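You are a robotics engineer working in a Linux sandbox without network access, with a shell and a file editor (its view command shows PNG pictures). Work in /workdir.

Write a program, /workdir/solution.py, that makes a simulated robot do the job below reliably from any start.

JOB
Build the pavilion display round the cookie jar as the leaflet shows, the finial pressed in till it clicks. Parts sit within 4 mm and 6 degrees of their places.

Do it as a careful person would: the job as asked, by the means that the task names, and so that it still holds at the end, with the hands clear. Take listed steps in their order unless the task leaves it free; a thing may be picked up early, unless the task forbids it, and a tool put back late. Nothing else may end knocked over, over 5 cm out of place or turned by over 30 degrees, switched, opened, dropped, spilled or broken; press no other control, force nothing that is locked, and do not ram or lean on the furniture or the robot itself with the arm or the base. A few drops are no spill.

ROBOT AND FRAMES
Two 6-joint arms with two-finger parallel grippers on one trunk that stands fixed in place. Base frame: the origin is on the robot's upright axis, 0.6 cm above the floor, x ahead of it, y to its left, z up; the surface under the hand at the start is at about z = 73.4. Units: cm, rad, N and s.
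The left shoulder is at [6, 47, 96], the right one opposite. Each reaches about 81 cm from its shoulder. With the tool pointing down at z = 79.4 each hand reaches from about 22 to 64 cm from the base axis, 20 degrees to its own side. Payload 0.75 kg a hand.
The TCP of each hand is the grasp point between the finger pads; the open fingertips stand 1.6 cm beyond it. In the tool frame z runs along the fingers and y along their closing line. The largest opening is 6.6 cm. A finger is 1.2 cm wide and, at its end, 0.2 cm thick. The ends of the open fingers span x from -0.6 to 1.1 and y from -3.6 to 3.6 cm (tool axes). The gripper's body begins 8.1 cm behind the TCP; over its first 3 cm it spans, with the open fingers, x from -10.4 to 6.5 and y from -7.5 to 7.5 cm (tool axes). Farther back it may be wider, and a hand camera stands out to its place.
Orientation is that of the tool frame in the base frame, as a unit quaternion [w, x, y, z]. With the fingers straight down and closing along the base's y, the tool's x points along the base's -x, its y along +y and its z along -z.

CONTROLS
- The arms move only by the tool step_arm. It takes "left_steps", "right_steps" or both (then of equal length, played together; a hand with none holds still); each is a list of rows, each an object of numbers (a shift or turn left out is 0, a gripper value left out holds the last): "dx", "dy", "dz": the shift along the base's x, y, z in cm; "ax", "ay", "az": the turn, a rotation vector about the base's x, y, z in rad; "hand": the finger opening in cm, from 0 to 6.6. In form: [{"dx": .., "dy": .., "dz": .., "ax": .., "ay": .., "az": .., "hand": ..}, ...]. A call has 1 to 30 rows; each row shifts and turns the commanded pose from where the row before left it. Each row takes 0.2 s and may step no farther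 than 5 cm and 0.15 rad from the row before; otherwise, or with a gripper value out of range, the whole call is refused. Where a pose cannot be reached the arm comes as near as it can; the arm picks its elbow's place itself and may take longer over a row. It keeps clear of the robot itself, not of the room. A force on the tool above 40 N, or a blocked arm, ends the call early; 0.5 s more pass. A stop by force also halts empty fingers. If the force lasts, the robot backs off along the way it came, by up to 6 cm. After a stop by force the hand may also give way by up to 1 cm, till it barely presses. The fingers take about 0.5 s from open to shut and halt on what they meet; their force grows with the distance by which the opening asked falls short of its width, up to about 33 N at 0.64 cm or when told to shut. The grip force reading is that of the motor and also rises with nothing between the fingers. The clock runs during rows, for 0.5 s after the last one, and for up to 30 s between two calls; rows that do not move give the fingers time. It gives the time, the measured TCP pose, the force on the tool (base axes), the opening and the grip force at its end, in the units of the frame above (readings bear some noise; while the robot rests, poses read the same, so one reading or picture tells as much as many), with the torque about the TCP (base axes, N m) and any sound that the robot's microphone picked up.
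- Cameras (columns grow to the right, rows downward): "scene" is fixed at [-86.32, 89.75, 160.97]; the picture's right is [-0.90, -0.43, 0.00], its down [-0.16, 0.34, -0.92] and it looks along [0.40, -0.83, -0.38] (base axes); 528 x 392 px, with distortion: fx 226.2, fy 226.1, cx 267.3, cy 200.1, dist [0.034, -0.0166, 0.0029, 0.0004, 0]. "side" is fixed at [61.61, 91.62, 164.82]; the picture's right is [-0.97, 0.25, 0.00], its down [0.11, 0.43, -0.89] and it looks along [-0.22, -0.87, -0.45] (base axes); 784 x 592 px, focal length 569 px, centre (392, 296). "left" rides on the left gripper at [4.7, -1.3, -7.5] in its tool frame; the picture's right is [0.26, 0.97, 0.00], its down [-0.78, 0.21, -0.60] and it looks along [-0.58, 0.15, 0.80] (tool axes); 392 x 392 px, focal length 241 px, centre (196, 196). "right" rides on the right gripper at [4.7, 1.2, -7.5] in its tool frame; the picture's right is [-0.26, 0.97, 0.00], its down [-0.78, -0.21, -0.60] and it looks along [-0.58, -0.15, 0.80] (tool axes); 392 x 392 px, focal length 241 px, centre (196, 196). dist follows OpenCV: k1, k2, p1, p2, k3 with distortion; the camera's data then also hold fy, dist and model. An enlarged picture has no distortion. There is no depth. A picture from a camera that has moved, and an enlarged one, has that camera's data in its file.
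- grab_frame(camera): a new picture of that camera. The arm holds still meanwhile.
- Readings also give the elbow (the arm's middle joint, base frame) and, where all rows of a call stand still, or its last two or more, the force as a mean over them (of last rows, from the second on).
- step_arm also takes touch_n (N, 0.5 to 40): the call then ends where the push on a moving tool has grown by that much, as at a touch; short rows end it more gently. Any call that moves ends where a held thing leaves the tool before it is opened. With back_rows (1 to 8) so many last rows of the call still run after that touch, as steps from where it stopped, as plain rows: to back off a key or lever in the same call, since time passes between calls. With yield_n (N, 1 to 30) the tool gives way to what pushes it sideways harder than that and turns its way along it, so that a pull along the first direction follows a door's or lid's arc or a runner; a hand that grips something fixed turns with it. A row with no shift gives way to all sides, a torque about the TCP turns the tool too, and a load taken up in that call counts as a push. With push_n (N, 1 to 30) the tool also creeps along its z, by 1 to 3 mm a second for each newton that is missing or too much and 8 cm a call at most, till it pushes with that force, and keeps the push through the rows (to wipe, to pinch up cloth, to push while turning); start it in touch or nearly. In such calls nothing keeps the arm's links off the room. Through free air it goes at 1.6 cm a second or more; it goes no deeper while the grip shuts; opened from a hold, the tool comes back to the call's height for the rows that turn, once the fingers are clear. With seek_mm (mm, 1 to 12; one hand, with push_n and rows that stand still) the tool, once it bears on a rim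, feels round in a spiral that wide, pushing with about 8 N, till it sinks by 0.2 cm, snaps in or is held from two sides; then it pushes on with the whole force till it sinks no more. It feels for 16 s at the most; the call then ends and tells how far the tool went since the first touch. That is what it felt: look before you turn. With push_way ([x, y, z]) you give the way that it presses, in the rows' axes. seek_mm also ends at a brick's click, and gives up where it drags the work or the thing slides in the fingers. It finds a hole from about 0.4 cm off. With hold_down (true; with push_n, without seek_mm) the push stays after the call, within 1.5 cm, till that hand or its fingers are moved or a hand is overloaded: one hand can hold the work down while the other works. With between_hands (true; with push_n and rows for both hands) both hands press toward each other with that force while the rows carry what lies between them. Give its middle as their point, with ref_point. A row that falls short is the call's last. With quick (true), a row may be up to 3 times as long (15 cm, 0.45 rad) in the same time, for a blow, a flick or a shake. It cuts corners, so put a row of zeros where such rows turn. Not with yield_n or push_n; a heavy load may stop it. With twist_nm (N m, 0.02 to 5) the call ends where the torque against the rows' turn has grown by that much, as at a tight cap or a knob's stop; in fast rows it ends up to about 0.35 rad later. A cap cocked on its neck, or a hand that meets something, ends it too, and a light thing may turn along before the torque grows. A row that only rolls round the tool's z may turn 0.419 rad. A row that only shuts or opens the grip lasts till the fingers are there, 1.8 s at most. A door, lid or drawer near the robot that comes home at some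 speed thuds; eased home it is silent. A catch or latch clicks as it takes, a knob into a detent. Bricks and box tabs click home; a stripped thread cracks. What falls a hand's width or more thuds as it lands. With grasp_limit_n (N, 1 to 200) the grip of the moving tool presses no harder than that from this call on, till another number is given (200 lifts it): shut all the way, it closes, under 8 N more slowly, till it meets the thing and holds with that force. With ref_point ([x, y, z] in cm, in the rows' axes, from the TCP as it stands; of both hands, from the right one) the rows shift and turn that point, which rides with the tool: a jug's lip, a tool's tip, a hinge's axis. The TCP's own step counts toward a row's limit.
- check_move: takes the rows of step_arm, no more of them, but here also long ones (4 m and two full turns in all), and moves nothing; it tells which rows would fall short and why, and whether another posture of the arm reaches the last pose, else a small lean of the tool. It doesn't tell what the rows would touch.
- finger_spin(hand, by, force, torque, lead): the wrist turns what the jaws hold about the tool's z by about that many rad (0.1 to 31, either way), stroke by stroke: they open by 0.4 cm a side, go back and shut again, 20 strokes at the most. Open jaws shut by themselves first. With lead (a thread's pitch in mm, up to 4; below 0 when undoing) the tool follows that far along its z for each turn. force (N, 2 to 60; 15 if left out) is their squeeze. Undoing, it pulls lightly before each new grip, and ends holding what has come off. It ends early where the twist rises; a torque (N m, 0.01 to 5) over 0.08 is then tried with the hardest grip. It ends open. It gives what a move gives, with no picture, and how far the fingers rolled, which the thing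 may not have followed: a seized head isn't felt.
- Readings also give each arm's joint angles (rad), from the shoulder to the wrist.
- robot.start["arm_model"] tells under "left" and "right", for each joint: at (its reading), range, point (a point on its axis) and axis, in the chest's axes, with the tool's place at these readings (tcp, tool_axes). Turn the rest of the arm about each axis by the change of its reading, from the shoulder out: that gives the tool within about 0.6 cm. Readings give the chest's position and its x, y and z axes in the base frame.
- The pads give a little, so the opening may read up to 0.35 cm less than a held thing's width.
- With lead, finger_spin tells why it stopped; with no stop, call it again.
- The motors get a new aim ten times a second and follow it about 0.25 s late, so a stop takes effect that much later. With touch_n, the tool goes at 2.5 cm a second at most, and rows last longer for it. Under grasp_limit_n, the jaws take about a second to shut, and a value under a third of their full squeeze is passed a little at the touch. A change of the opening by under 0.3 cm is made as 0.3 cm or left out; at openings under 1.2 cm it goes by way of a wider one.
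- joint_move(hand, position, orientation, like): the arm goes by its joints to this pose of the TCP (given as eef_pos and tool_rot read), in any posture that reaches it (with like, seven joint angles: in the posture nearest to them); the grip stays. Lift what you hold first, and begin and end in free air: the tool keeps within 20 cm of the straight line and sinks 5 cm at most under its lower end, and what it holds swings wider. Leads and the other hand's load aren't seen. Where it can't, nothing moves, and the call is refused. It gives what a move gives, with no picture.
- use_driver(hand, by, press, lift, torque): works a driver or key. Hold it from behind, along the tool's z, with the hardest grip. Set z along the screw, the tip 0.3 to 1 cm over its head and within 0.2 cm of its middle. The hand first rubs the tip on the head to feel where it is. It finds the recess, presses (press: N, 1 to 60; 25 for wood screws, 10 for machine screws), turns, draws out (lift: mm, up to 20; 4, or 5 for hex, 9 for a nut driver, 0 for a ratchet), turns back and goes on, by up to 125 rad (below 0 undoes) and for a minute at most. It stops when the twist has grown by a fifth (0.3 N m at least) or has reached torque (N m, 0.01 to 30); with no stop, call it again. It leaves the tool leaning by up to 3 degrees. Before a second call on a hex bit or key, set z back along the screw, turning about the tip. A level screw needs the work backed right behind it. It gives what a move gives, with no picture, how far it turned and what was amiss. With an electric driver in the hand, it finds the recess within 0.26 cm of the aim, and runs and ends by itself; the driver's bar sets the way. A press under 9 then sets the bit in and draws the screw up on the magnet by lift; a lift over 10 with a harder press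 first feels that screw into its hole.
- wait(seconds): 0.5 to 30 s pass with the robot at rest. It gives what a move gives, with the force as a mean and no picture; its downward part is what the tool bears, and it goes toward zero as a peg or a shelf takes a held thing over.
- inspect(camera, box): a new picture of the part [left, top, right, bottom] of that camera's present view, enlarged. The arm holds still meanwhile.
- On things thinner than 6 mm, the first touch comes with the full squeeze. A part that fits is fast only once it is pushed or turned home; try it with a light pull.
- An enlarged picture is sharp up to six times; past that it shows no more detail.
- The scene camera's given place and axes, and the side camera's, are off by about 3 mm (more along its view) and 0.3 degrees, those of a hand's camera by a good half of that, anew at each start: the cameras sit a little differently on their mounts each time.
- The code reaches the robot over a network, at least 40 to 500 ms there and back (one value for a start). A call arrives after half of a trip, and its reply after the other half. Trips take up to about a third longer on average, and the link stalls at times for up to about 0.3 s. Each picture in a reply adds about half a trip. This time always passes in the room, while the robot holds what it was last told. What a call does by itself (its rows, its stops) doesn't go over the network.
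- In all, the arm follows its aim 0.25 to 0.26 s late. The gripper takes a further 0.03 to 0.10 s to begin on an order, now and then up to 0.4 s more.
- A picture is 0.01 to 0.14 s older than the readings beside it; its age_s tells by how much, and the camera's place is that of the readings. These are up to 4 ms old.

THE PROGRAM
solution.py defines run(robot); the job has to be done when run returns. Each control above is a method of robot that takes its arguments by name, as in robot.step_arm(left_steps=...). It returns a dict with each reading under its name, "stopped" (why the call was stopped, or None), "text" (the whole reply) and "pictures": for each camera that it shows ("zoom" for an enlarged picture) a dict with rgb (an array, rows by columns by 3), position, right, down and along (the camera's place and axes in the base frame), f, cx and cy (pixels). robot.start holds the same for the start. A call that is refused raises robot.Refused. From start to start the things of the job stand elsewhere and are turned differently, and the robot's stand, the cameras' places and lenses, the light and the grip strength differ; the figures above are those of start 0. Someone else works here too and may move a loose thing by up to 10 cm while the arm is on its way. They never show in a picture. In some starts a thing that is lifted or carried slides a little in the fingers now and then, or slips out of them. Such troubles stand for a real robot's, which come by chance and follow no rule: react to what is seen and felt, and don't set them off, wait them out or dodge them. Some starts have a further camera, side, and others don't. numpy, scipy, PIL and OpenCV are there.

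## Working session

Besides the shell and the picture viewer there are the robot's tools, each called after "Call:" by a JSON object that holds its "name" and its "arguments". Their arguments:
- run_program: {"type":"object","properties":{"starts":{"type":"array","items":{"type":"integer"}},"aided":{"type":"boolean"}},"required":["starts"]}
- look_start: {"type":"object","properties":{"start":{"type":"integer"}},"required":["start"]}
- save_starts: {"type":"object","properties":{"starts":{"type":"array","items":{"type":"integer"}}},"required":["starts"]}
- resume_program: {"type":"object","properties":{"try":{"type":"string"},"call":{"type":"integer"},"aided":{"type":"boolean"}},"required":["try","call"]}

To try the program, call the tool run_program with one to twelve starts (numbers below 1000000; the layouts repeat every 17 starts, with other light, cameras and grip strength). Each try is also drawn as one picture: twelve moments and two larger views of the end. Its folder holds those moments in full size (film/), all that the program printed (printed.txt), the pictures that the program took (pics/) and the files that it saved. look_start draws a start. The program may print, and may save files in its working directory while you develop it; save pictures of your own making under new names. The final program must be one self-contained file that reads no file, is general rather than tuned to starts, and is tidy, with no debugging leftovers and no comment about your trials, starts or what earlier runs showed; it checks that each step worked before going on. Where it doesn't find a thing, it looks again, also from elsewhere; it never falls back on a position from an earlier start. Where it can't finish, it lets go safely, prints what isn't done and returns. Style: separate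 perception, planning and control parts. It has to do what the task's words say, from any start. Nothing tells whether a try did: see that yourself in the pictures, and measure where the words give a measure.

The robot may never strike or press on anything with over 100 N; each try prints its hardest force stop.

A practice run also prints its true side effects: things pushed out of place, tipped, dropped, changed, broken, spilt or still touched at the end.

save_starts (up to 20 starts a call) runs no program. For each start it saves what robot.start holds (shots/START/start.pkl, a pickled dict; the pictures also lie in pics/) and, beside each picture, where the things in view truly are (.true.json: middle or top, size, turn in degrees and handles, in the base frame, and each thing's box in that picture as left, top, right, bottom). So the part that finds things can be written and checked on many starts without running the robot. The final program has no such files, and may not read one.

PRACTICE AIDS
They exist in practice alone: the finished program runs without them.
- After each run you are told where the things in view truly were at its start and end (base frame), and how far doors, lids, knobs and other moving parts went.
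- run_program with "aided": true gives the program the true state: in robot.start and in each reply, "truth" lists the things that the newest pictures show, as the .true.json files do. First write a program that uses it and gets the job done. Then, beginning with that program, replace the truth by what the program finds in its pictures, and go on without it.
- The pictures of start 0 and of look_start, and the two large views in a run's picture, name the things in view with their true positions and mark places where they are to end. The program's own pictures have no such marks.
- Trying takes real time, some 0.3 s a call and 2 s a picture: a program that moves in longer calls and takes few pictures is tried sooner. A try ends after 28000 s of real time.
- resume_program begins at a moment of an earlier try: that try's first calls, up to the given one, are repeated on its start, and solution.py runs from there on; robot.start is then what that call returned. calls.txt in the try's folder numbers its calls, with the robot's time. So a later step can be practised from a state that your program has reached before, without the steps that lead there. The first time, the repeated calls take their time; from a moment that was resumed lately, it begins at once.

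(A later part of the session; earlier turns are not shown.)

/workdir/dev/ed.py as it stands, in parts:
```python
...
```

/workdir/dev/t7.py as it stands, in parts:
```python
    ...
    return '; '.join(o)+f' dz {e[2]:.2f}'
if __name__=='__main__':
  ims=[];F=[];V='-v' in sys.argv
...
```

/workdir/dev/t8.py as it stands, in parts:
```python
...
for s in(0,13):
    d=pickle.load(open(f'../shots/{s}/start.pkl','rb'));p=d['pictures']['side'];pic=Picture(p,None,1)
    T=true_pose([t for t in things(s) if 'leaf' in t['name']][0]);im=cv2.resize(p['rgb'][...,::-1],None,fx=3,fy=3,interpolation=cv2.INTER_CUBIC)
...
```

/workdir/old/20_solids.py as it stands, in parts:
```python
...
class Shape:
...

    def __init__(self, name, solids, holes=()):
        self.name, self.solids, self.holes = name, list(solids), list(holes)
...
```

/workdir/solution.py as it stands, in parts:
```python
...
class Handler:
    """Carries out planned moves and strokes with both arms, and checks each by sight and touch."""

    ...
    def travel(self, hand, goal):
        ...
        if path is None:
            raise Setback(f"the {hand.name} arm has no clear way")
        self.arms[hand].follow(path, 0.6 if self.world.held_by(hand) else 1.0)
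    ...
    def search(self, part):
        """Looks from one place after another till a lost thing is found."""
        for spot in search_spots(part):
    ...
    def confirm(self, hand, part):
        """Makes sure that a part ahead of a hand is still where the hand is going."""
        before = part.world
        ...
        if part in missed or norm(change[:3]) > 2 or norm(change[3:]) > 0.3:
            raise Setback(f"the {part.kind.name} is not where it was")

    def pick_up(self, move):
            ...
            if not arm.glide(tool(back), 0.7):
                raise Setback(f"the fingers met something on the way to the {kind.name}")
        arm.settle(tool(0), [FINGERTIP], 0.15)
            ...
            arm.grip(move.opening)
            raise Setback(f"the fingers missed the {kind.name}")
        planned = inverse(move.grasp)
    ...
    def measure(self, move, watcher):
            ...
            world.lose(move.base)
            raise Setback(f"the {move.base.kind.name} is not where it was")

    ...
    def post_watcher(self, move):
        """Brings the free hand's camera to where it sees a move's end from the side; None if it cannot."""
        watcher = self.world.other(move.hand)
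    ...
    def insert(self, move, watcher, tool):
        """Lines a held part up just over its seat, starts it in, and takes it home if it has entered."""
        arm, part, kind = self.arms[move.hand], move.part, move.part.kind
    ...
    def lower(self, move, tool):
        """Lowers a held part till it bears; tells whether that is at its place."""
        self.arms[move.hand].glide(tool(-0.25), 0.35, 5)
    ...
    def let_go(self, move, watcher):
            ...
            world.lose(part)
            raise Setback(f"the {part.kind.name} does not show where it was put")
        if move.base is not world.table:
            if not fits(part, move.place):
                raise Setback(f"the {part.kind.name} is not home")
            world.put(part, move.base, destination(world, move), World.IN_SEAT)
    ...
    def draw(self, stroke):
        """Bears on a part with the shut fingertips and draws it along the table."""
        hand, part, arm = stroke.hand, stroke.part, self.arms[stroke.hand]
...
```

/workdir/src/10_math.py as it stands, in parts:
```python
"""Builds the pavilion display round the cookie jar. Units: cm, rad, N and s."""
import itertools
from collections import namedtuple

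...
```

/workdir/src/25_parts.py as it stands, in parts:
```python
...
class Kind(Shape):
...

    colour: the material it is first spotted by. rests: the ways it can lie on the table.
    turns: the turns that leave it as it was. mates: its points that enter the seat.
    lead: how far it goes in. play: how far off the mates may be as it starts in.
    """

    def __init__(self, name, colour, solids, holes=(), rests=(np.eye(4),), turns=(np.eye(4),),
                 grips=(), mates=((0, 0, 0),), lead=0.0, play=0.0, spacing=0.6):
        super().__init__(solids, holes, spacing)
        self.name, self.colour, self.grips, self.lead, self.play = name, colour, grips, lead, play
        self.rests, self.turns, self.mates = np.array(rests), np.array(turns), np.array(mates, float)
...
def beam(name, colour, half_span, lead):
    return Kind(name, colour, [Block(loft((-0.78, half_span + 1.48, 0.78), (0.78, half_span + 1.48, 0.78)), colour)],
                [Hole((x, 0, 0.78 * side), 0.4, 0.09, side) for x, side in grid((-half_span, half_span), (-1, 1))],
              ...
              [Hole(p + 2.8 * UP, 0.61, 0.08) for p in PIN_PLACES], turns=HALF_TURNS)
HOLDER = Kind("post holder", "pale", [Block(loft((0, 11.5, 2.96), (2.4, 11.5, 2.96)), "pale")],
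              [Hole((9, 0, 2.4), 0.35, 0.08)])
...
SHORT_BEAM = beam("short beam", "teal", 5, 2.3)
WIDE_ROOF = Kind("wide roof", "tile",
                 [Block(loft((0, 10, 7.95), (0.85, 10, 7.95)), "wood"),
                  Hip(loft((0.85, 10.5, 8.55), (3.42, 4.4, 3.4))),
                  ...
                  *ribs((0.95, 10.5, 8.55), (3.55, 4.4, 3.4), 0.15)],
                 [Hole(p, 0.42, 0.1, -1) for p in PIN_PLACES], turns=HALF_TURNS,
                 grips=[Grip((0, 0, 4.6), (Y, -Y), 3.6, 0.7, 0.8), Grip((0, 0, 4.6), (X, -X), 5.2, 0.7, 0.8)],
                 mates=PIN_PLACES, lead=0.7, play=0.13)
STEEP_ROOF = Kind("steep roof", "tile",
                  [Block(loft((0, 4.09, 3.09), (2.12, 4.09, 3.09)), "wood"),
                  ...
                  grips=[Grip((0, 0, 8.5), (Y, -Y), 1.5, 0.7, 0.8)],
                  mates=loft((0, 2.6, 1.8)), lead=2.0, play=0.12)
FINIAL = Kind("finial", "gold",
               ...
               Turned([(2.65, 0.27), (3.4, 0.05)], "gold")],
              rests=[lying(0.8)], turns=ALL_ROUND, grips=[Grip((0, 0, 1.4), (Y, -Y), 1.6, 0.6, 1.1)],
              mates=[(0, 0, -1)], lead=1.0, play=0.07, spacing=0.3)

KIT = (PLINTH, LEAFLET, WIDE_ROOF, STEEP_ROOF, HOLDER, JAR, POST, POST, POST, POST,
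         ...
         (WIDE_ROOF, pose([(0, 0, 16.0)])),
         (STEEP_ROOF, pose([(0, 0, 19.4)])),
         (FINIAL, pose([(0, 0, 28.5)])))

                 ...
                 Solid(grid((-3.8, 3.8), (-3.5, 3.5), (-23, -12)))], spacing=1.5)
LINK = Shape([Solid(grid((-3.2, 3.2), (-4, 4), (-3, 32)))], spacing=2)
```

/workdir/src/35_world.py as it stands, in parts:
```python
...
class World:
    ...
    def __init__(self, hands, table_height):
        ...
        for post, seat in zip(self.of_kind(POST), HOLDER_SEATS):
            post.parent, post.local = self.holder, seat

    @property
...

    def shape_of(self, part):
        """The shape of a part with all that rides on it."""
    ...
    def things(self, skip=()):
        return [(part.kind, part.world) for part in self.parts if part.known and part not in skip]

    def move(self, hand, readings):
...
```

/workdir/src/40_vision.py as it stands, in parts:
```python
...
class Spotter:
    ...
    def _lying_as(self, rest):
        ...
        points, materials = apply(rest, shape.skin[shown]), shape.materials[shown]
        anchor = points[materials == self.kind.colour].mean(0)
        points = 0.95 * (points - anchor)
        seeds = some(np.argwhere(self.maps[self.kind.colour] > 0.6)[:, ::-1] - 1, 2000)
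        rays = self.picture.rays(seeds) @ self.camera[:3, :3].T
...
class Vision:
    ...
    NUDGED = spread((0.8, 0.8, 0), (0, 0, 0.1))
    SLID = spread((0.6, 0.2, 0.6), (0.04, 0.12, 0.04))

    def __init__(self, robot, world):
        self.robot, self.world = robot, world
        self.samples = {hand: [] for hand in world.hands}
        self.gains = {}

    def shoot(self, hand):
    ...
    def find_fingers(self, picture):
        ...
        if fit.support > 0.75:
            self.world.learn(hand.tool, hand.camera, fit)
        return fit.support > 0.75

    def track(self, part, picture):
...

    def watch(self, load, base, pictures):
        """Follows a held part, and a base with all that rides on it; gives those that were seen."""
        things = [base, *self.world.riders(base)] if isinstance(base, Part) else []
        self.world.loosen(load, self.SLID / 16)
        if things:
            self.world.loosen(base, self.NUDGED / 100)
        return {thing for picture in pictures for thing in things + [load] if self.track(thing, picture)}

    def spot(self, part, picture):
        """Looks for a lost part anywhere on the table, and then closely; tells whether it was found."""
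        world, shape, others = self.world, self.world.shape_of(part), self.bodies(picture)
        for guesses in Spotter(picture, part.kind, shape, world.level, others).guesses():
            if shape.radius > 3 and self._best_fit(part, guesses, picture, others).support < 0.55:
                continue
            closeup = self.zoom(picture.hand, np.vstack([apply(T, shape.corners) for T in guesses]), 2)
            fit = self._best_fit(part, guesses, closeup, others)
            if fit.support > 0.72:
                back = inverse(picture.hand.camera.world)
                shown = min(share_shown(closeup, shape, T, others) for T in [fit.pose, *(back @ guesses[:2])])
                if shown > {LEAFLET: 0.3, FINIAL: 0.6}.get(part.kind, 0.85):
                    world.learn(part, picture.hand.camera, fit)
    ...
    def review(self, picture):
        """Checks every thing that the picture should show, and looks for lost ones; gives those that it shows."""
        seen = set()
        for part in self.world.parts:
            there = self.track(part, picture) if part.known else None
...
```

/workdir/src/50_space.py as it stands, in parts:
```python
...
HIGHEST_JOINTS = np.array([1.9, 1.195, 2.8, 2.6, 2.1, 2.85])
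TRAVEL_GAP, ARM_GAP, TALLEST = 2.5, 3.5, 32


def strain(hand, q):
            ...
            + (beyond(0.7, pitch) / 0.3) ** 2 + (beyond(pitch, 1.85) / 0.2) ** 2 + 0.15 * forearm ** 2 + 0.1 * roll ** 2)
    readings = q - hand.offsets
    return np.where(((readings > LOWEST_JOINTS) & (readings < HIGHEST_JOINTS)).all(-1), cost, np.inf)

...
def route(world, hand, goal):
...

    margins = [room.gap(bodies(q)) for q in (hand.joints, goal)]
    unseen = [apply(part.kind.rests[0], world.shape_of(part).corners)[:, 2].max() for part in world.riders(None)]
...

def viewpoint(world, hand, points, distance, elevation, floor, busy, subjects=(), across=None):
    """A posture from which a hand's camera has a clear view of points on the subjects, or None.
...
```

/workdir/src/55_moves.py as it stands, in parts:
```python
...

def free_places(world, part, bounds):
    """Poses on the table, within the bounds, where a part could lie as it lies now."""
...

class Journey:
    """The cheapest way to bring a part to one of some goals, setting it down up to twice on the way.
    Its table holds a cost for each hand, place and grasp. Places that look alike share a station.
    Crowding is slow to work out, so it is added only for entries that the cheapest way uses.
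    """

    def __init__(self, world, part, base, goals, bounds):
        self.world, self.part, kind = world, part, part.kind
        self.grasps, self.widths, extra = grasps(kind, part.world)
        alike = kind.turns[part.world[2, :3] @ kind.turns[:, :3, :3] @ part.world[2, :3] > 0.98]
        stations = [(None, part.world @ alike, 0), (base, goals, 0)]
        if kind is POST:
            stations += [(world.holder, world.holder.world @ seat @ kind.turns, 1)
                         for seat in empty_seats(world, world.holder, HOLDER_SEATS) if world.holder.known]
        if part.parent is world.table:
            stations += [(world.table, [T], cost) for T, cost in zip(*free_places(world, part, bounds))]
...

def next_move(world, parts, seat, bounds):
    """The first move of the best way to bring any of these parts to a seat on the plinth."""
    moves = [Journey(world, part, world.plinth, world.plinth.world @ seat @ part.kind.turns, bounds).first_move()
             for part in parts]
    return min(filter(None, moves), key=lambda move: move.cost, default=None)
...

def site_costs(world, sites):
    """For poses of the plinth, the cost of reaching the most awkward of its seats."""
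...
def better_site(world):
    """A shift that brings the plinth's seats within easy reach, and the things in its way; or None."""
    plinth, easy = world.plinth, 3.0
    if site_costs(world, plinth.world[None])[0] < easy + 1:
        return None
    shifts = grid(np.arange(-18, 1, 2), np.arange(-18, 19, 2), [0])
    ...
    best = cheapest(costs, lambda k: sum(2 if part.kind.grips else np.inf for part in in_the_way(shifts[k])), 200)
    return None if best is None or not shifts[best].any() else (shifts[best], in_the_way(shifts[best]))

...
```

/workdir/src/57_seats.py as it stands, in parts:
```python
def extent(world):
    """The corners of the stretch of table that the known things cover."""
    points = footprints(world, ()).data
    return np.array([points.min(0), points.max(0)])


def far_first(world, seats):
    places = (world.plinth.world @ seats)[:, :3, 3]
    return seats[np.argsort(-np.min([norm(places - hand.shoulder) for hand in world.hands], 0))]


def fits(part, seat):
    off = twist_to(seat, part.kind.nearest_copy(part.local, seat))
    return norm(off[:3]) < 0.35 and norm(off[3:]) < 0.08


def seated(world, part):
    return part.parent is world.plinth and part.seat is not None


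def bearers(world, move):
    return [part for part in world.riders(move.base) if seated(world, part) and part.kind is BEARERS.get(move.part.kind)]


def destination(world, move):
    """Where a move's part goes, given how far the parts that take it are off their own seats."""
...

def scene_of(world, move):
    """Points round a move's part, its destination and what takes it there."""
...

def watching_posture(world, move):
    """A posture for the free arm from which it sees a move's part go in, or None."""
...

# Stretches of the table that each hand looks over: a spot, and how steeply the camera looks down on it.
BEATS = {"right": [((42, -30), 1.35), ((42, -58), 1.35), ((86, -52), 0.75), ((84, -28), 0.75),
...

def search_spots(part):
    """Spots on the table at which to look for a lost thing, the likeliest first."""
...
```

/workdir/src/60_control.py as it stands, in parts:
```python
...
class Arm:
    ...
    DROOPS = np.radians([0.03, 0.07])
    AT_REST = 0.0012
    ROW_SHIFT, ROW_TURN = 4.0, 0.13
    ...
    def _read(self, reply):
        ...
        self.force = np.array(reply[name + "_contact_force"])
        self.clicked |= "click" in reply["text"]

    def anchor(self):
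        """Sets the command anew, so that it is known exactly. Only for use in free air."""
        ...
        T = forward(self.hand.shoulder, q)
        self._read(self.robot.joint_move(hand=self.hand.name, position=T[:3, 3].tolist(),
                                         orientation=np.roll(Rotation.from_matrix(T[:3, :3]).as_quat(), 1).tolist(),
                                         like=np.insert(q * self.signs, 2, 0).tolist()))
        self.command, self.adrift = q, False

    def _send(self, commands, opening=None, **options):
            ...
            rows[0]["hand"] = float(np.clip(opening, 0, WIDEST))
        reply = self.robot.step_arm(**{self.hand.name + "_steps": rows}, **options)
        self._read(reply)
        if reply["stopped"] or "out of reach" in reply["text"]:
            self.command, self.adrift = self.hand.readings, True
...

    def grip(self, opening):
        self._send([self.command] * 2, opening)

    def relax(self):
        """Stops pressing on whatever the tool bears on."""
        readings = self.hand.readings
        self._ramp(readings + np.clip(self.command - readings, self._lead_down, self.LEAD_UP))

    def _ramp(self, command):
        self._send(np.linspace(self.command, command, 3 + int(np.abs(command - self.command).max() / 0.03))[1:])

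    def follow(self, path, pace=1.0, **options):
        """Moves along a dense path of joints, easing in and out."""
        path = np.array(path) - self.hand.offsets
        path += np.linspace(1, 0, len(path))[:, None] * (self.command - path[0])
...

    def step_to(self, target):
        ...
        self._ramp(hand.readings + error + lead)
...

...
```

View /workdir/pics/m.png

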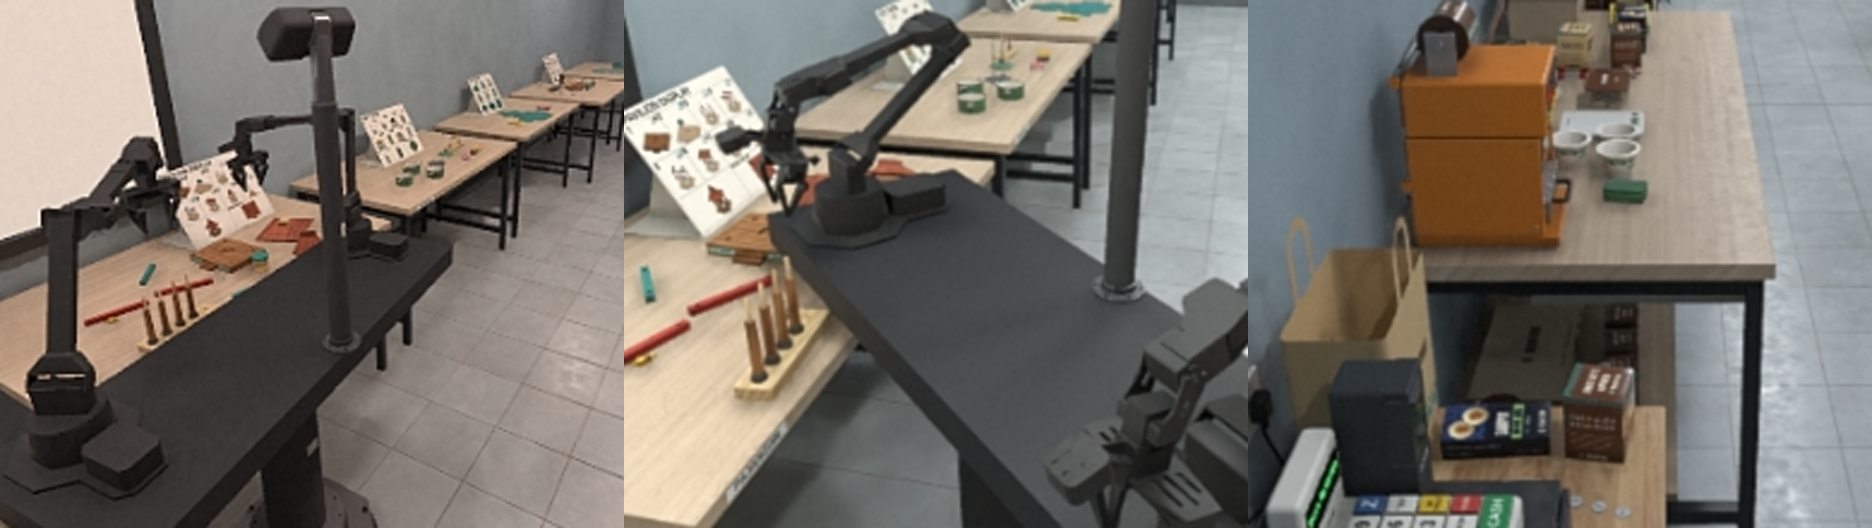

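View /workdir/pics/m2.png

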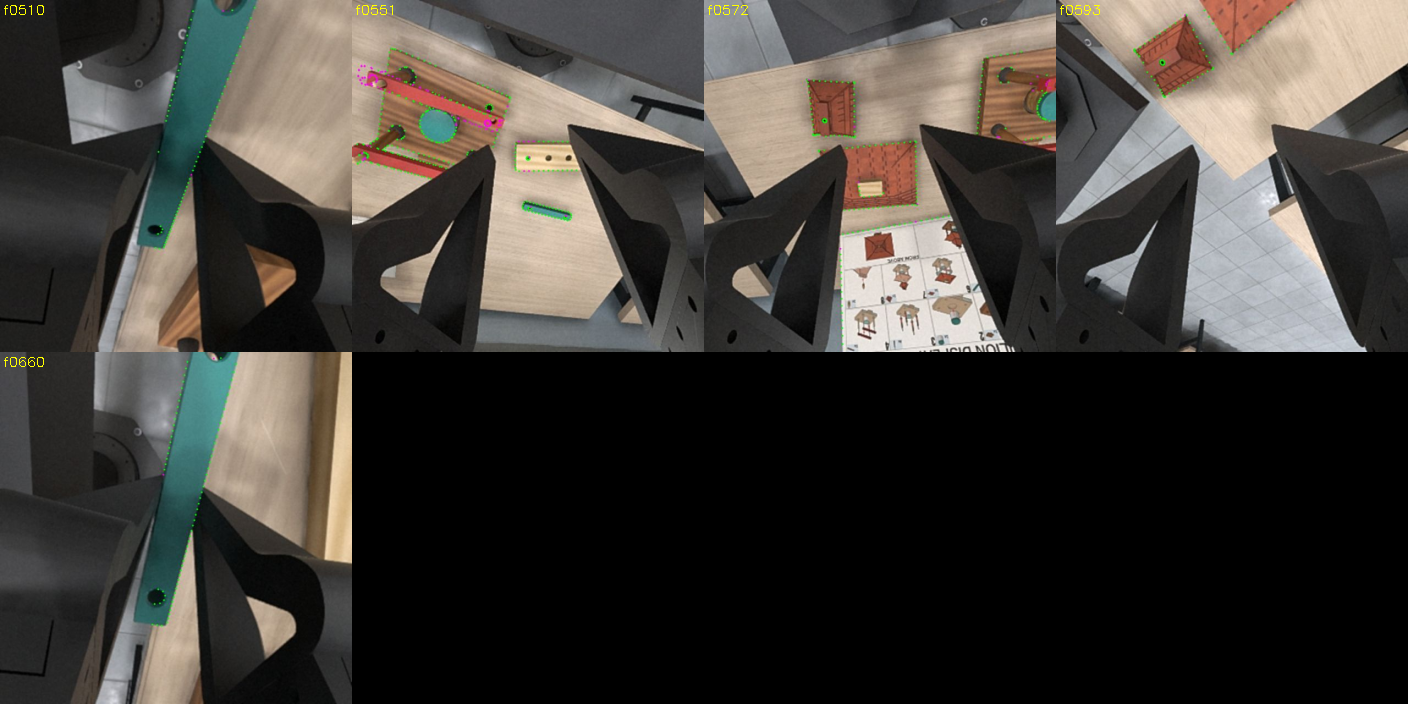

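```bash
cd /workdir/runs; r(){ echo "== $1"; awk -F'[][]' -v a=$2 -v b=$3 '$2>=a && $2<=b' 016_start$1/out.txt | cut -c1-230; }; r 13 455 510;  r 13 549 553; r 13 596 641; awk -F'[][]' '$2>=599 && $2<=616' 016_start13/steps.txt; awk '{d=$2-p;p=$2; if($1>530&&$1<612&&d>6.5)print $0,d}' 016_start13/calls.txt | cut -c1-80
```

```text
== 13
[455]   see #455l plinth=95/0.26(-1.3,-0.1,-0.1) leafle=100/0.17 wide=86 holder=98 jar=93 post1=94 post2=100 post3=100 long0=98 long1=98w/0.41(0.1,-0.4,-0.0) short0=93 finial=100
[457]   see #457l plinth=97 jar=94 post1=100 post2=98 post3=97 long0=99 long1=98/0.11(0.1,-0.4,-0.0) #456r plinth=96/0.24(-1.4,-0.2,-0.1) post1=100 post2=100 long0=89 long1=100/0.18(-0.0,-0.3,0.0)
[457]   misfit [0.02 0.2  5.79] [-0.03  0.18  6.57] inhand [ 0.07 -0.02  0.14 -0.    0.06 -0.  ]
[458]     settle True 1 [-0.05  0.09 -0.04]
[461]     glide True 3 [-0.07 -0.05 -0.06] [1.  3.  3.7]
[463]   see #463l plinth=99 jar=100 post1=100 post2=100 post3=100 long0=97 long1=91/0.08(0.0,-0.4,-0.1) #462r plinth=97 jar=100 post1=91 post2=100 long0=95 long1=99/0.09(-0.0,-0.3,-0.0)
[463]   misfit [-0.06 -0.04  4.42] [-0.07 -0.04  4.43] inhand [ 0.06 -0.03  0.15 -0.01  0.06  0.  ]
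[466]     glide True 3 [ 0.04  0.01 -0.12] [-0.8 -4.   0.7]
[468]   see #468l plinth=97 jar=100 post1=94 post2=100 post3=100 long0=97 long1=94/0.06(-0.0,-0.4,-0.0) #467r plinth=99 jar=100 post1=97 post2=97 long0=100 long1=100/0.07(-0.0,-0.4,0.0)
[468]   misfit [-0.04 -0.    3.37] [-0.03 -0.    3.39] inhand [ 0.06 -0.03  0.12 -0.01  0.06  0.  ]
[478]     glide True 10 [-0.07  0.11 -0.06] [2.3 4.1 5. ]
[478]   letgo [-0.    0.11 -0.33] [-0.07  0.12 -0.31]
[487]     glide True 7 [-0.03  0.03  0.05] [ -8.2 -15.1  -1.3]
[489]   see #489l long1!23 #488r long1=79/0.20(-0.1,-1.1,0.9) #489l long1!12 #488r long1=77/0.22(-0.1,-1.1,1.1)
[489]   DONE [-0.01  0.08  0.02  0.    0.   -0.03]
[489] PICK short1 left cost 3.1 lean 0.00>0.00 open 3.8 at [46.12 21.6  75.44] to table [23.   -2.29  0.8 ] t=724 real=557 cpu=32
[493]   see #493l short1=99/0.26(0.4,-0.2,-0.1)
[496]     glide True 3 [-0.03  0.09 -0.07] [ 3.4 -2.2  3. ]
[497]   see #497l short1=99
[501]     glide True 4 [-0.09  0.2  -0.07] [-5.1  3.7  3.3]
[502]     settle True 1 [ 0.13  0.01 -0.07]
[506]     glide True 3 [-0.13  0.12 -0.06] [ 1.2 -0.4 -6.1]
[506]   held 1.49
[506] SET short1 left cost 3.1 lean 0.01>0.00 open 3.8 at [46.01 21.67 76.89] to table [23.   -2.29  0.8 ] t=758 real=577 cpu=33
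[507]   see #507l short1=99/0.15(0.3,-0.4,0.1)
[510]   see #510l short1=98/0.10(0.2,-0.2,0.1)
[510]   misfit [-0.08  0.11  2.92] [-0.01  0.1   2.71] inhand [ 0.13 -0.04 -0.29 -0.03  0.03 -0.01]
== 13
[551]   see #551r plinth=71 holder=81 jar=95 post1?41 post2=94 long0=86 long1!39 short0=89
== 13
[596]   see #596r leafle=100/0.30 wide=99 steep=95
[599]   see #599r leafle=97 wide=93 steep=94
[599] PICK short0 left cost 4.5 lean 0.45>0.45 open 3.8 at [51.57  5.32 75.36] to table [23.    3.71  0.8 ] t=962 real=704 cpu=38
[602]   see #602l holder=94/0.17 short0=100
[610]     settle False 8 [ 0.56 -0.05  0.52]
[620]     glide True 10 [-1.44  0.46 -0.13] [-6.6  3.9  2.5]
[621]   see #621l holder=95 short0=99
[628]     settle True 7 [-0.19  0.03  0.02]
[631]     glide True 3 [-0.87 -0.81  0.18] [-16.   10.9   3.6]
[639]     settle False 8 [-1.69  0.6  -0.09]
[641]     glide True 1 [0.39 0.73 1.93] [ 7.1 -5.1 -3.6]
[641]   held 1.49
[641] SET short0 left cost 4.5 lean 0.40>0.45 open 3.8 at [50.18  6.28 78.83] to table [23.    3.71  0.8 ] t=1038 real=743 cpu=39
[603] l [52.05  9.64 83.7 ] [ 0.63 -0.57  3.2 ] [-1.16 -2.97  0.1 ] [ 1.65  0.01  3.61 -5.09 -5.72  5.09] [ 17.3 -10.4  -1.4] 0.043
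[604] l [52.05  9.64 83.7 ] [ 0.33 -0.08  2.28] [-1.15 -2.07  0.44] [ 1.61  2.76  2.58 -5.11 -4.95  5.18] [ 6.  -4.7  3.2] 0.043
[605] l [52.05  9.64 83.7 ] [-0.6  -0.06  1.45] [-0.39  1.77 -2.07] [ 1.45  3.21  1.29 -4.27 -4.17  4.47] [-15.    8.6   1.1] 0.043
[606] l [52.05  9.64 83.7 ] [-0.43 -0.12 -0.11] [3.51 0.06 0.36] [ 1.23  2.85  2.72 -3.91 -5.86  3.78] [0.8 0.7 2.9] 0.043
[607] l [52.05  9.64 83.7 ] [ 0.63 -0.41  2.65] [-0.64 -2.74  0.72] [ 1.6   0.02  3.38 -5.13 -5.58  5.24] [ 16.6 -10.5  -1.4] 0.040
[608] l [52.05  9.64 83.7 ] [-1.53  0.29  2.05] [-0.03  2.67 -2.46] [ 1.56  2.46  2.64 -4.18 -4.67  4.43] [ 6.3 -4.1  1.9] 0.040
[609] l [52.05  9.64 83.7 ] [1.2  0.69 1.19] [ 2.56 -1.93  2.4 ] [ 1.52  2.99  1.59 -4.2  -5.47  4.18] [-14.6   9.3   0.4] 0.040
[610] l [52.05  9.64 83.7 ] [ 0.53 -0.05  0.52] [-0.02 -1.02  0.59] [ 1.49  3.12  2.4  -4.86 -5.21  4.9 ] [ 3.6 -1.   3.8] 0.040
[611] l [52.48  9.32 83.58] [ 0.03 -1.72  1.18] [-1.26 -1.89 -1.5 ] [ 1.24  2.79  2.14 -4.78 -5.31  4.74] [-16.2   9.5  -0.5] 0.040
[612] l [52.44  9.21 83.32] [-0.04 -0.38  0.21] [-0.17  1.65  4.01] [ 1.56  2.81  2.42 -4.7  -5.09  4.56] [ 4.4 -3.1  2.4] 0.040
[613] l [52.35  8.96 82.72] [-0.15  0.23 -0.04] [0.16 0.06 0.65] [ 1.52  3.5   1.01 -4.77 -4.3   4.9 ] [-10.6   6.3   1.3] 0.040
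[614] l [52.26  8.7  82.11] [-1.88 -0.99  0.57] [ 0.65  2.56 -3.24] [ 1.33  3.53  0.66 -4.46 -4.06  4.72] [-13.6  10.1  -0.3] 0.040
[615] l [52.15  8.38 81.36] [ 0.27  0.77 -0.09] [ 3.53 -0.38  1.44] [ 1.65  3.53  1.47 -4.21 -5.14  3.83] [ 2.4 -0.9  3.9] 0.040
[616] l [52.09  8.21 80.95] [ 0.22  0.35 -0.25] [ 0.58 -0.29  1.16] [ 1.52  3.73  0.75 -4.97 -4.21  4.83] [ 4.8 -2.9  2.1] 0.040
579 911.0 s step_arm 6.9
```

View /workdir/runs/016_start13/f0551.jpg

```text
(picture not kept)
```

```bash
cd /workdir/dev; python - <<'EOF'
from rp import *
d=pickle.load(open('../shots/0/start.pkl','rb'))
print(d['arm_model']['right']['range'],d['arm_model']['right']['point'][:2])
def ray(c,u,v):
    p=d['pictures'][c];x=np.array([[[u,v]]],float)
    x=cv2.undistortPoints(x,np.array([[p['f'],0,p['cx']],[0,p.get('fy',p['f']),p['cy']],[0,0,1]]),np.array(p.get('dist',[0]*5),float))[0,0]
    return p['position'],camT(p)[:3,:3]@np.r_[x,1]
for c,u,v in(('side',640,590),('side',500,437),('side',410,335),('scene',277.9,210),('scene',90+150/2.4,110+358/2.4),('scene',90+318/2.4,110+240/2.4),('scene',90+200/2.4,110+490/2.4)):
    o,r=ray(c,u,v);print(c,[o+r*(z-o[2])/r[2] for z in(80,83.3,86)])
R=Run('016_start13')
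for n,P in((551,[(150,0),(400,96),(638,186)]),(510,[(131,262),(112,0)])):
  w,pic=R.pic(n);C=pic.hand.camera.world
  for p in P:
    r=C[:3,:3]@pic.rays(np.array([p])*392/640)[0];print(C[:3,3],[C[:3,3]+r*(z-C[2,3])/r[2] for z in(76,80,83.3)])
EOF
```

```text
[[-3.05433, 3.05433], [-1.81514, 1.22173], [0.0, 0.0], [0.03491, 3.10669], [-3.05433, 3.05433], [-1.8326, 2.19911], [-3.05433, 3.05433]] [[6.0, -47.0, -4.8], [6.0, -47.0, 0.0]]
side [array([ 6.877, 41.829, 80.   ]), array([ 9.006, 43.767, 83.3  ]), array([10.749, 45.351, 86.   ])]
side [array([13.628,  1.41 , 80.   ]), array([15.495,  4.92 , 83.3  ]), array([17.022,  7.791, 86.   ])]
side [array([ 20.728, -46.518,  80.   ]), array([ 22.319, -41.143,  83.3  ]), array([ 23.62 , -36.746,  86.   ])]
scene [array([-19.211, -71.749,  80.   ]), array([-21.946, -65.167,  83.3  ]), array([-24.184, -59.782,  86.   ])]
scene [array([19.614, 20.454, 80.   ]), array([15.297, 23.278, 83.3  ]), array([11.764, 25.589, 86.   ])]
scene [array([ 23.289, -51.54 ,  80.   ]), array([ 18.822, -45.782,  83.3  ]), array([ 15.167, -41.07 ,  86.   ])]
scene [array([-20.075,  42.74 ,  80.   ]), array([-22.775,  44.656,  83.3  ]), array([-24.984,  46.223,  86.   ])]
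[ 22.963 -14.634 119.07 ] [array([ 16.736, -24.737,  76.   ]), array([ 17.314, -23.799,  80.   ]), array([ 17.791, -23.025,  83.3  ])]
[ 22.963 -14.634 119.07 ] [array([17.204, -1.34 , 76.   ]), array([17.738, -2.574, 80.   ]), array([18.18 , -3.593, 83.3  ])]
[ 22.963 -14.634 119.07 ] [array([17.704, 30.42 , 76.   ]), array([18.193, 26.235, 80.   ]), array([18.596, 22.783, 83.3  ])]
[22.491  2.106 86.4  ] [array([17.295, -4.531, 76.   ]), array([19.294, -1.979, 80.   ]), array([20.943,  0.127, 83.3  ])]
[22.491  2.106 86.4  ] [array([17.648,  1.808, 76.   ]), array([19.511,  1.922, 80.   ]), array([21.048,  2.017, 83.3  ])]
```

```bash
cd /workdir/dev; cat > /tmp/e.py <<'EOF'
import sys;sys.path.insert(0,'/workdir/dev')
from ed import *
between('''                 [Block(loft((0, 10, 7.95), (0.85, 10, 7.95)), "wood"),''','''                 [Hole(p, 0.42, 0.1, -1)''','''                 [Block(loft((0, 9.89, 7.9), (0.97, 9.89, 7.9)), "wood"),
                  Hip(loft((0.97, 10.5, 8.52), (3.55, 5, 3.97))),
                  Block(loft((3.53, 2.58, 1.79), (5.14, 2.58, 1.79), (5.35, 2.36, 1.57)), "pale"),
                  *ribs((1.06, 10.5, 8.52), (3.46, 5, 3.97), 0.15)],
''')
sub("(0, 0, 19.4)","(0, 0, 19.6)");sub("(0, 0, 28.5)","(0, 0, 28.7)")
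sub("mates=loft((0, 2.6, 1.8)), lead=2.0","mates=loft((0, 2.6, 1.8)), lead=1.8")
sub("Grip((0, 0, 4.6), (Y, -Y), 3.6, 0.7, 0.8), Grip((0, 0, 4.6), (X, -X), 5.2, 0.7, 0.8)","Grip((0, 0, 4.65), (Y, -Y), 3.6, 0.7, 0.8), Grip((0, 0, 4.65), (X, -X), 5.2, 0.7, 0.8)")
sub('''              rests=[lying(0.8)], turns=ALL_ROUND, grips=[Grip((0, 0, 1.4), (Y, -Y), 1.6, 0.6, 1.1)],
''','''              rests=[lying(0.8)], turns=ALL_ROUND,
              grips=[Grip((0, 0, 1.4), (Y, -Y), 1.6, 0.6, 1.1), Grip((0, 0, 1.2), (UP, -UP), 4.4, 0.6, 0.8)],
''')
# the colour a thing is spotted by is its commonest one
sub('''    colour: the material it is first spotted by. rests: the ways it can lie on the table.
    turns: the turns that leave it as it was. mates: its points that enter the seat.
    lead: how far it goes in. play: how far off the mates may be as it starts in.
''','''    rests: the ways it can lie on the table. turns: the turns that leave it as it was.
    mates: its points that enter the seat. lead: how far it goes in.
    play: how far off the mates may be as it starts in.
''')
sub("def __init__(self, name, colour, solids,","def __init__(self, name, solids,")
sub("self.name, self.colour, self.grips, self.lead, self.play = name, colour, grips, lead, play","self.name, self.grips, self.lead, self.play = name, grips, lead, play")
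sub("    return Kind(name, colour, [Block","    return Kind(name, [Block")
for a,b in(('plinth','wood'),('leaflet','paper'),('cookie jar','teal'),('post','wood'),('wide roof','tile'),('steep roof','tile'),('finial','gold'),('post holder','pale')): sub(f'Kind("{a}", "{b}",',f'Kind("{a}",')
sub('''        anchor = points[materials == self.kind.colour].mean(0)''','''        colour = max(sorted(set(materials)), key=list(materials).count)
        anchor = points[materials == colour].mean(0)''')
sub("self.maps[self.kind.colour]","self.maps[colour]")
sub('''LINK = Shape([Solid(grid((-3.2, 3.2), (-4, 4), (-3, 32)))], spacing=2)
''','''LINK = Shape([Solid(grid((-3.2, 3.2), (-4, 4), (-3, 32)))], spacing=2)
# The front of the deck that the arms stand on, from midway between the shoulders.
DECK = Shape([Solid(grid((6, 13), (-66, 66), (-18, -12.2)))], spacing=1.5)
''')
sub('''        return [(part.kind, part.world) for part in self.parts if part.known and part not in skip]
''','''        """All that is known to stand round the arms, as (shape, pose)."""
        deck = DECK, pose(np.mean([hand.shoulder for hand in self.hands], 0))
        return [(part.kind, part.world) for part in self.parts if part.known and part not in skip] + [deck]
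''')
between('''def free_places(world, part, bounds):''','''class Journey''','''def extent(world):
    """The edges, each (outward normal, offset), of the stretch of table that the known things stand on."""
    points = np.vstack([part.skin for part in world.riders(world.table)])
    return ConvexHull(points[points[:, 2] < world.level + 1, :2]).equations


def free_places(world, part, bounds):
    """Poses on the table, within the bounds, where a part could lie as it lies now; and their costs."""
    kind = part.kind
    lying_now = kind.resting(part.world, world.level)
    lying_now = shifted(lying_now, -apply(lying_now, kind.middle) * (1, 1, 0))

    def within(points):
        return (points[..., :2] @ bounds[:, :2].T + bounds[:, 2] < -0.5).all(-1)

    tries = grid(np.arange(22, 70, 3), np.arange(-81, 60, 3), [0], around(16))
    tries = tries[within(tries)]
    places = pose(tries[:, :3], rot_z(tries[:, 3])) @ lying_now
    outline = (places[:, None] @ pose(np.vstack([some(kind.corners, 16), some(kind.skin, 16)])))[..., :2, 3]
    space = footprints(world, [part]).query(outline, distance_upper_bound=4)[0].min(1)
    keep = (space > 1.8) & within(outline).all(1)
    return places[keep], 0.4 * beyond(4, space[keep])


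''')
between('''def extent(world):
    """The corners''','''def far_first''','')
sub('''    def shape_of(self, part):''','''    def empty_seats(self, kind):
        """The seats, each (base, pose in it), that are free for a kind of part."""
        seats = [(self.plinth, seat) for seat in dict(STEPS).get(kind, ())]
        seats += [(self.holder, seat) for seat in HOLDER_SEATS if kind is POST]
        return [(base, seat) for base, seat in seats if base.known and not any(
            part.kind is kind and norm((seat - part.local)[:3, 3]) < 1 for part in self.riders(base))]

    def shape_of(self, part):''')
sub('''        if kind is POST:
            stations += [(world.holder, world.holder.world @ seat @ kind.turns, 1)
                         for seat in empty_seats(world, world.holder, HOLDER_SEATS) if world.holder.known]
''','''        stations += [(rack, rack.world @ seat @ kind.turns, 1)
                     for rack, seat in world.empty_seats(kind) if rack is world.holder]
''')
sub('''    def __init__(self, world, part, base, goals, bounds):
        self.world, self.part, kind = world, part, part.kind
        self.grasps, self.widths, extra = grasps(kind, part.world)
''','''    def __init__(self, world, part, base, goals, bounds, whim=0):
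        self.world, self.part, kind = world, part, part.kind
        self.grasps, self.widths, extra = grasps(kind, part.world)
        extra = extra + min(whim, 3) * np.random.default_rng(whim).random(len(extra))
''')
sub('''    Crowding is slow to work out, so it is added only for entries that the cheapest way uses.
''','''    Crowding is slow to work out, so it is added only for entries that the cheapest way uses.
    A whim above zero varies the choice of grasp, for when the usual one has failed.
''')
sub('''def next_move(world, parts, seat, bounds):''','''def next_move(world, parts, seat, bounds, whim):''')
sub('''    moves = [Journey(world, part, world.plinth, world.plinth.world @ seat @ part.kind.turns, bounds).first_move()
             for part in parts]''','''    goals = world.plinth.world @ seat @ parts[0].kind.turns
    moves = [Journey(world, part, world.plinth, goals, bounds, whim).first_move() for part in parts]''')
between('''    margins = [room.gap(bodies(q)) for q in (hand.joints, goal)]''','''def viewpoint''','''    margins = np.array([room.gap(bodies(q), 1.5) for q in (hand.joints, goal)])
    margins -= 0.3 * np.abs(margins) + 0.1
    unseen = [apply(part.kind.rests[0], world.shape_of(part).corners)[:, 2].max() for part in world.riders(None)]
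    for turn in (None, PARKED):
        for height in np.arange(max([5 if load else 12] + [top + TRAVEL_GAP for top in unseen]), 46, 4):
            up, down = rise(hand.joints, height), rise(goal, height)
            stops = [up[-1], down[-1]] if turn is None else [up[-1], turn, down[-1]]
            across = np.vstack([np.linspace(a, b, int(np.abs(b - a) @ (30, 30, 22, 10, 12, 6)) + 2)
                                for a, b in zip(stops, stops[1:])])
            path = np.vstack([up, across, down[::-1]])
            if (in_range(hand, path, 1).all() and clear(across[2:-2], 0.9 * TRAVEL_GAP)
                    and clear(up[1:], margins[0]) and clear(down[1:], margins[1])):
                return path
    return None


''')
sub('''TRAVEL_GAP, ARM_GAP, TALLEST = 2.5, 3.5, 32

''','''JOINT_RESERVE = np.array([0.5, 0.4, 0.2, 0.4, 0.075, 0.17])
TRAVEL_GAP, ARM_GAP, TALLEST = 2.5, 3.5, 32


def in_range(hand, q, reserve=0):
    """Whether postures keep within the joints' working range, widened by a share of their reserve."""
    readings, spare = q - hand.offsets, reserve * JOINT_RESERVE
    return ((readings > LOWEST_JOINTS - spare) & (readings < HIGHEST_JOINTS + spare)).all(-1)

''')
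sub("np.array([0.5, 0.4, 0.2, 0.4, 0.075, 0.17])","np.array([0.5, 0.025, 0.2, 0.4, 0.08, 0.17])")
sub('''    readings = q - hand.offsets
    return np.where(((readings > LOWEST_JOINTS) & (readings < HIGHEST_JOINTS)).all(-1), cost, np.inf)''','''    return np.where(in_range(hand, q), cost, np.inf)''')
sub('''        world, shape, others = self.world, self.world.shape_of(part), self.bodies(picture)
''','''        world, shape, others = self.world, self.world.shape_of(part), self.bodies(picture)
        for base, seat in world.empty_seats(part.kind):
            if part.hint is not None and norm(apply(base.world @ seat, shape.middle) - part.hint) < 8:
                world.put(part, base, base.world @ seat, self.UNSETTLED)
                start, _, cov = world.seen_from(part, picture.hand.camera)
                fit = Fit(picture, shape, start, cov + self.SEARCH, others)
                if fit.support > 0.85 and fit.sought > 30:
                    world.learn(part, picture.hand.camera, fit)
                    return True
''')
sub('''"""Looks for a lost part anywhere on the table, and then closely; tells whether it was found."""''','''"""Looks for a lost part in the seats near its hint, then on the table; tells whether it was found."""''')
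sub('''    SLID = spread((0.6, 0.2, 0.6), (0.04, 0.12, 0.04))
''','''    SLID = spread((0.6, 0.2, 0.6), (0.04, 0.12, 0.04))
    UNSETTLED = spread(0.2, 0.03)
''')
# control
sub('''        self.clicked |= "click" in reply["text"]''','''        self.clicked |= any(sound in reply["text"] for sound in ("click", "snap"))''')
between('''    def relax(self):''','''    def follow(self''','''    def relax(self):
        """Stops pressing on whatever the tool bears on."""
        readings = self.hand.readings
        self._ramp(readings + np.clip(self.command - readings, self._lead_down, self.LEAD_UP))

    def _ramp(self, *commands):
        """Plays rows that lead through each of these joint commands."""
        self._send(np.vstack([np.linspace(a, b, 2 + int(np.abs(b - a).max() / 0.03))[1:]
                              for a, b in zip((self.command, *commands), commands)]))

''')
sub('''            self._send(np.transpose([np.interp(marks, rows, joint) for joint in path.T]), **options)
''','''            self._send(np.transpose([np.interp(marks, rows, joint) for joint in path.T]), **options)
        self.adrift |= (np.abs(self.command - self.hand.readings) > self.GREATEST_LEAD).any()
''')
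sub('''    AT_REST = 0.0012''','''    GREATEST_LEAD = np.radians([0.8, 4.5, 2.2, 1.3, 1.3, 1.3])
    AT_REST = 0.0012''')
sub("        self._ramp(hand.readings + error + lead)\n","        self._ramp(hand.readings + lead, hand.readings + lead + error)\n")
between('''    def glide(self, target''',None,'''    def glide(self, target, step, push=7.0, till_click=False):
        """Moves straight to a pose in short steps, unless something pushes back harder than push.

        It gives the distance that is left.
        """
        start = self.hand.tool.world
        left = length = norm((target - start)[:3, 3])
        way = unit((target - start)[:3, 3])
        friction = 5 + 8 * norm(way[:2])
        for _ in range(int(length / step + push / 3) + 8):
            if left < 0.1 + 0.1 * step or till_click and self.clicked:
                break
            self.step_to(twisted(target, twist_to(target, start) * beyond(left, step) / length))
            before, left = left, (target - self.hand.tool.world)[:3, 3] @ way
            if -self.force @ way > friction + push and before - left < 0.6 * min(before, step):
                self.relax()
                break
        return left


''')
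EOF
python /tmp/e.py
cat > ../src/65_handling.py <<'EOF'
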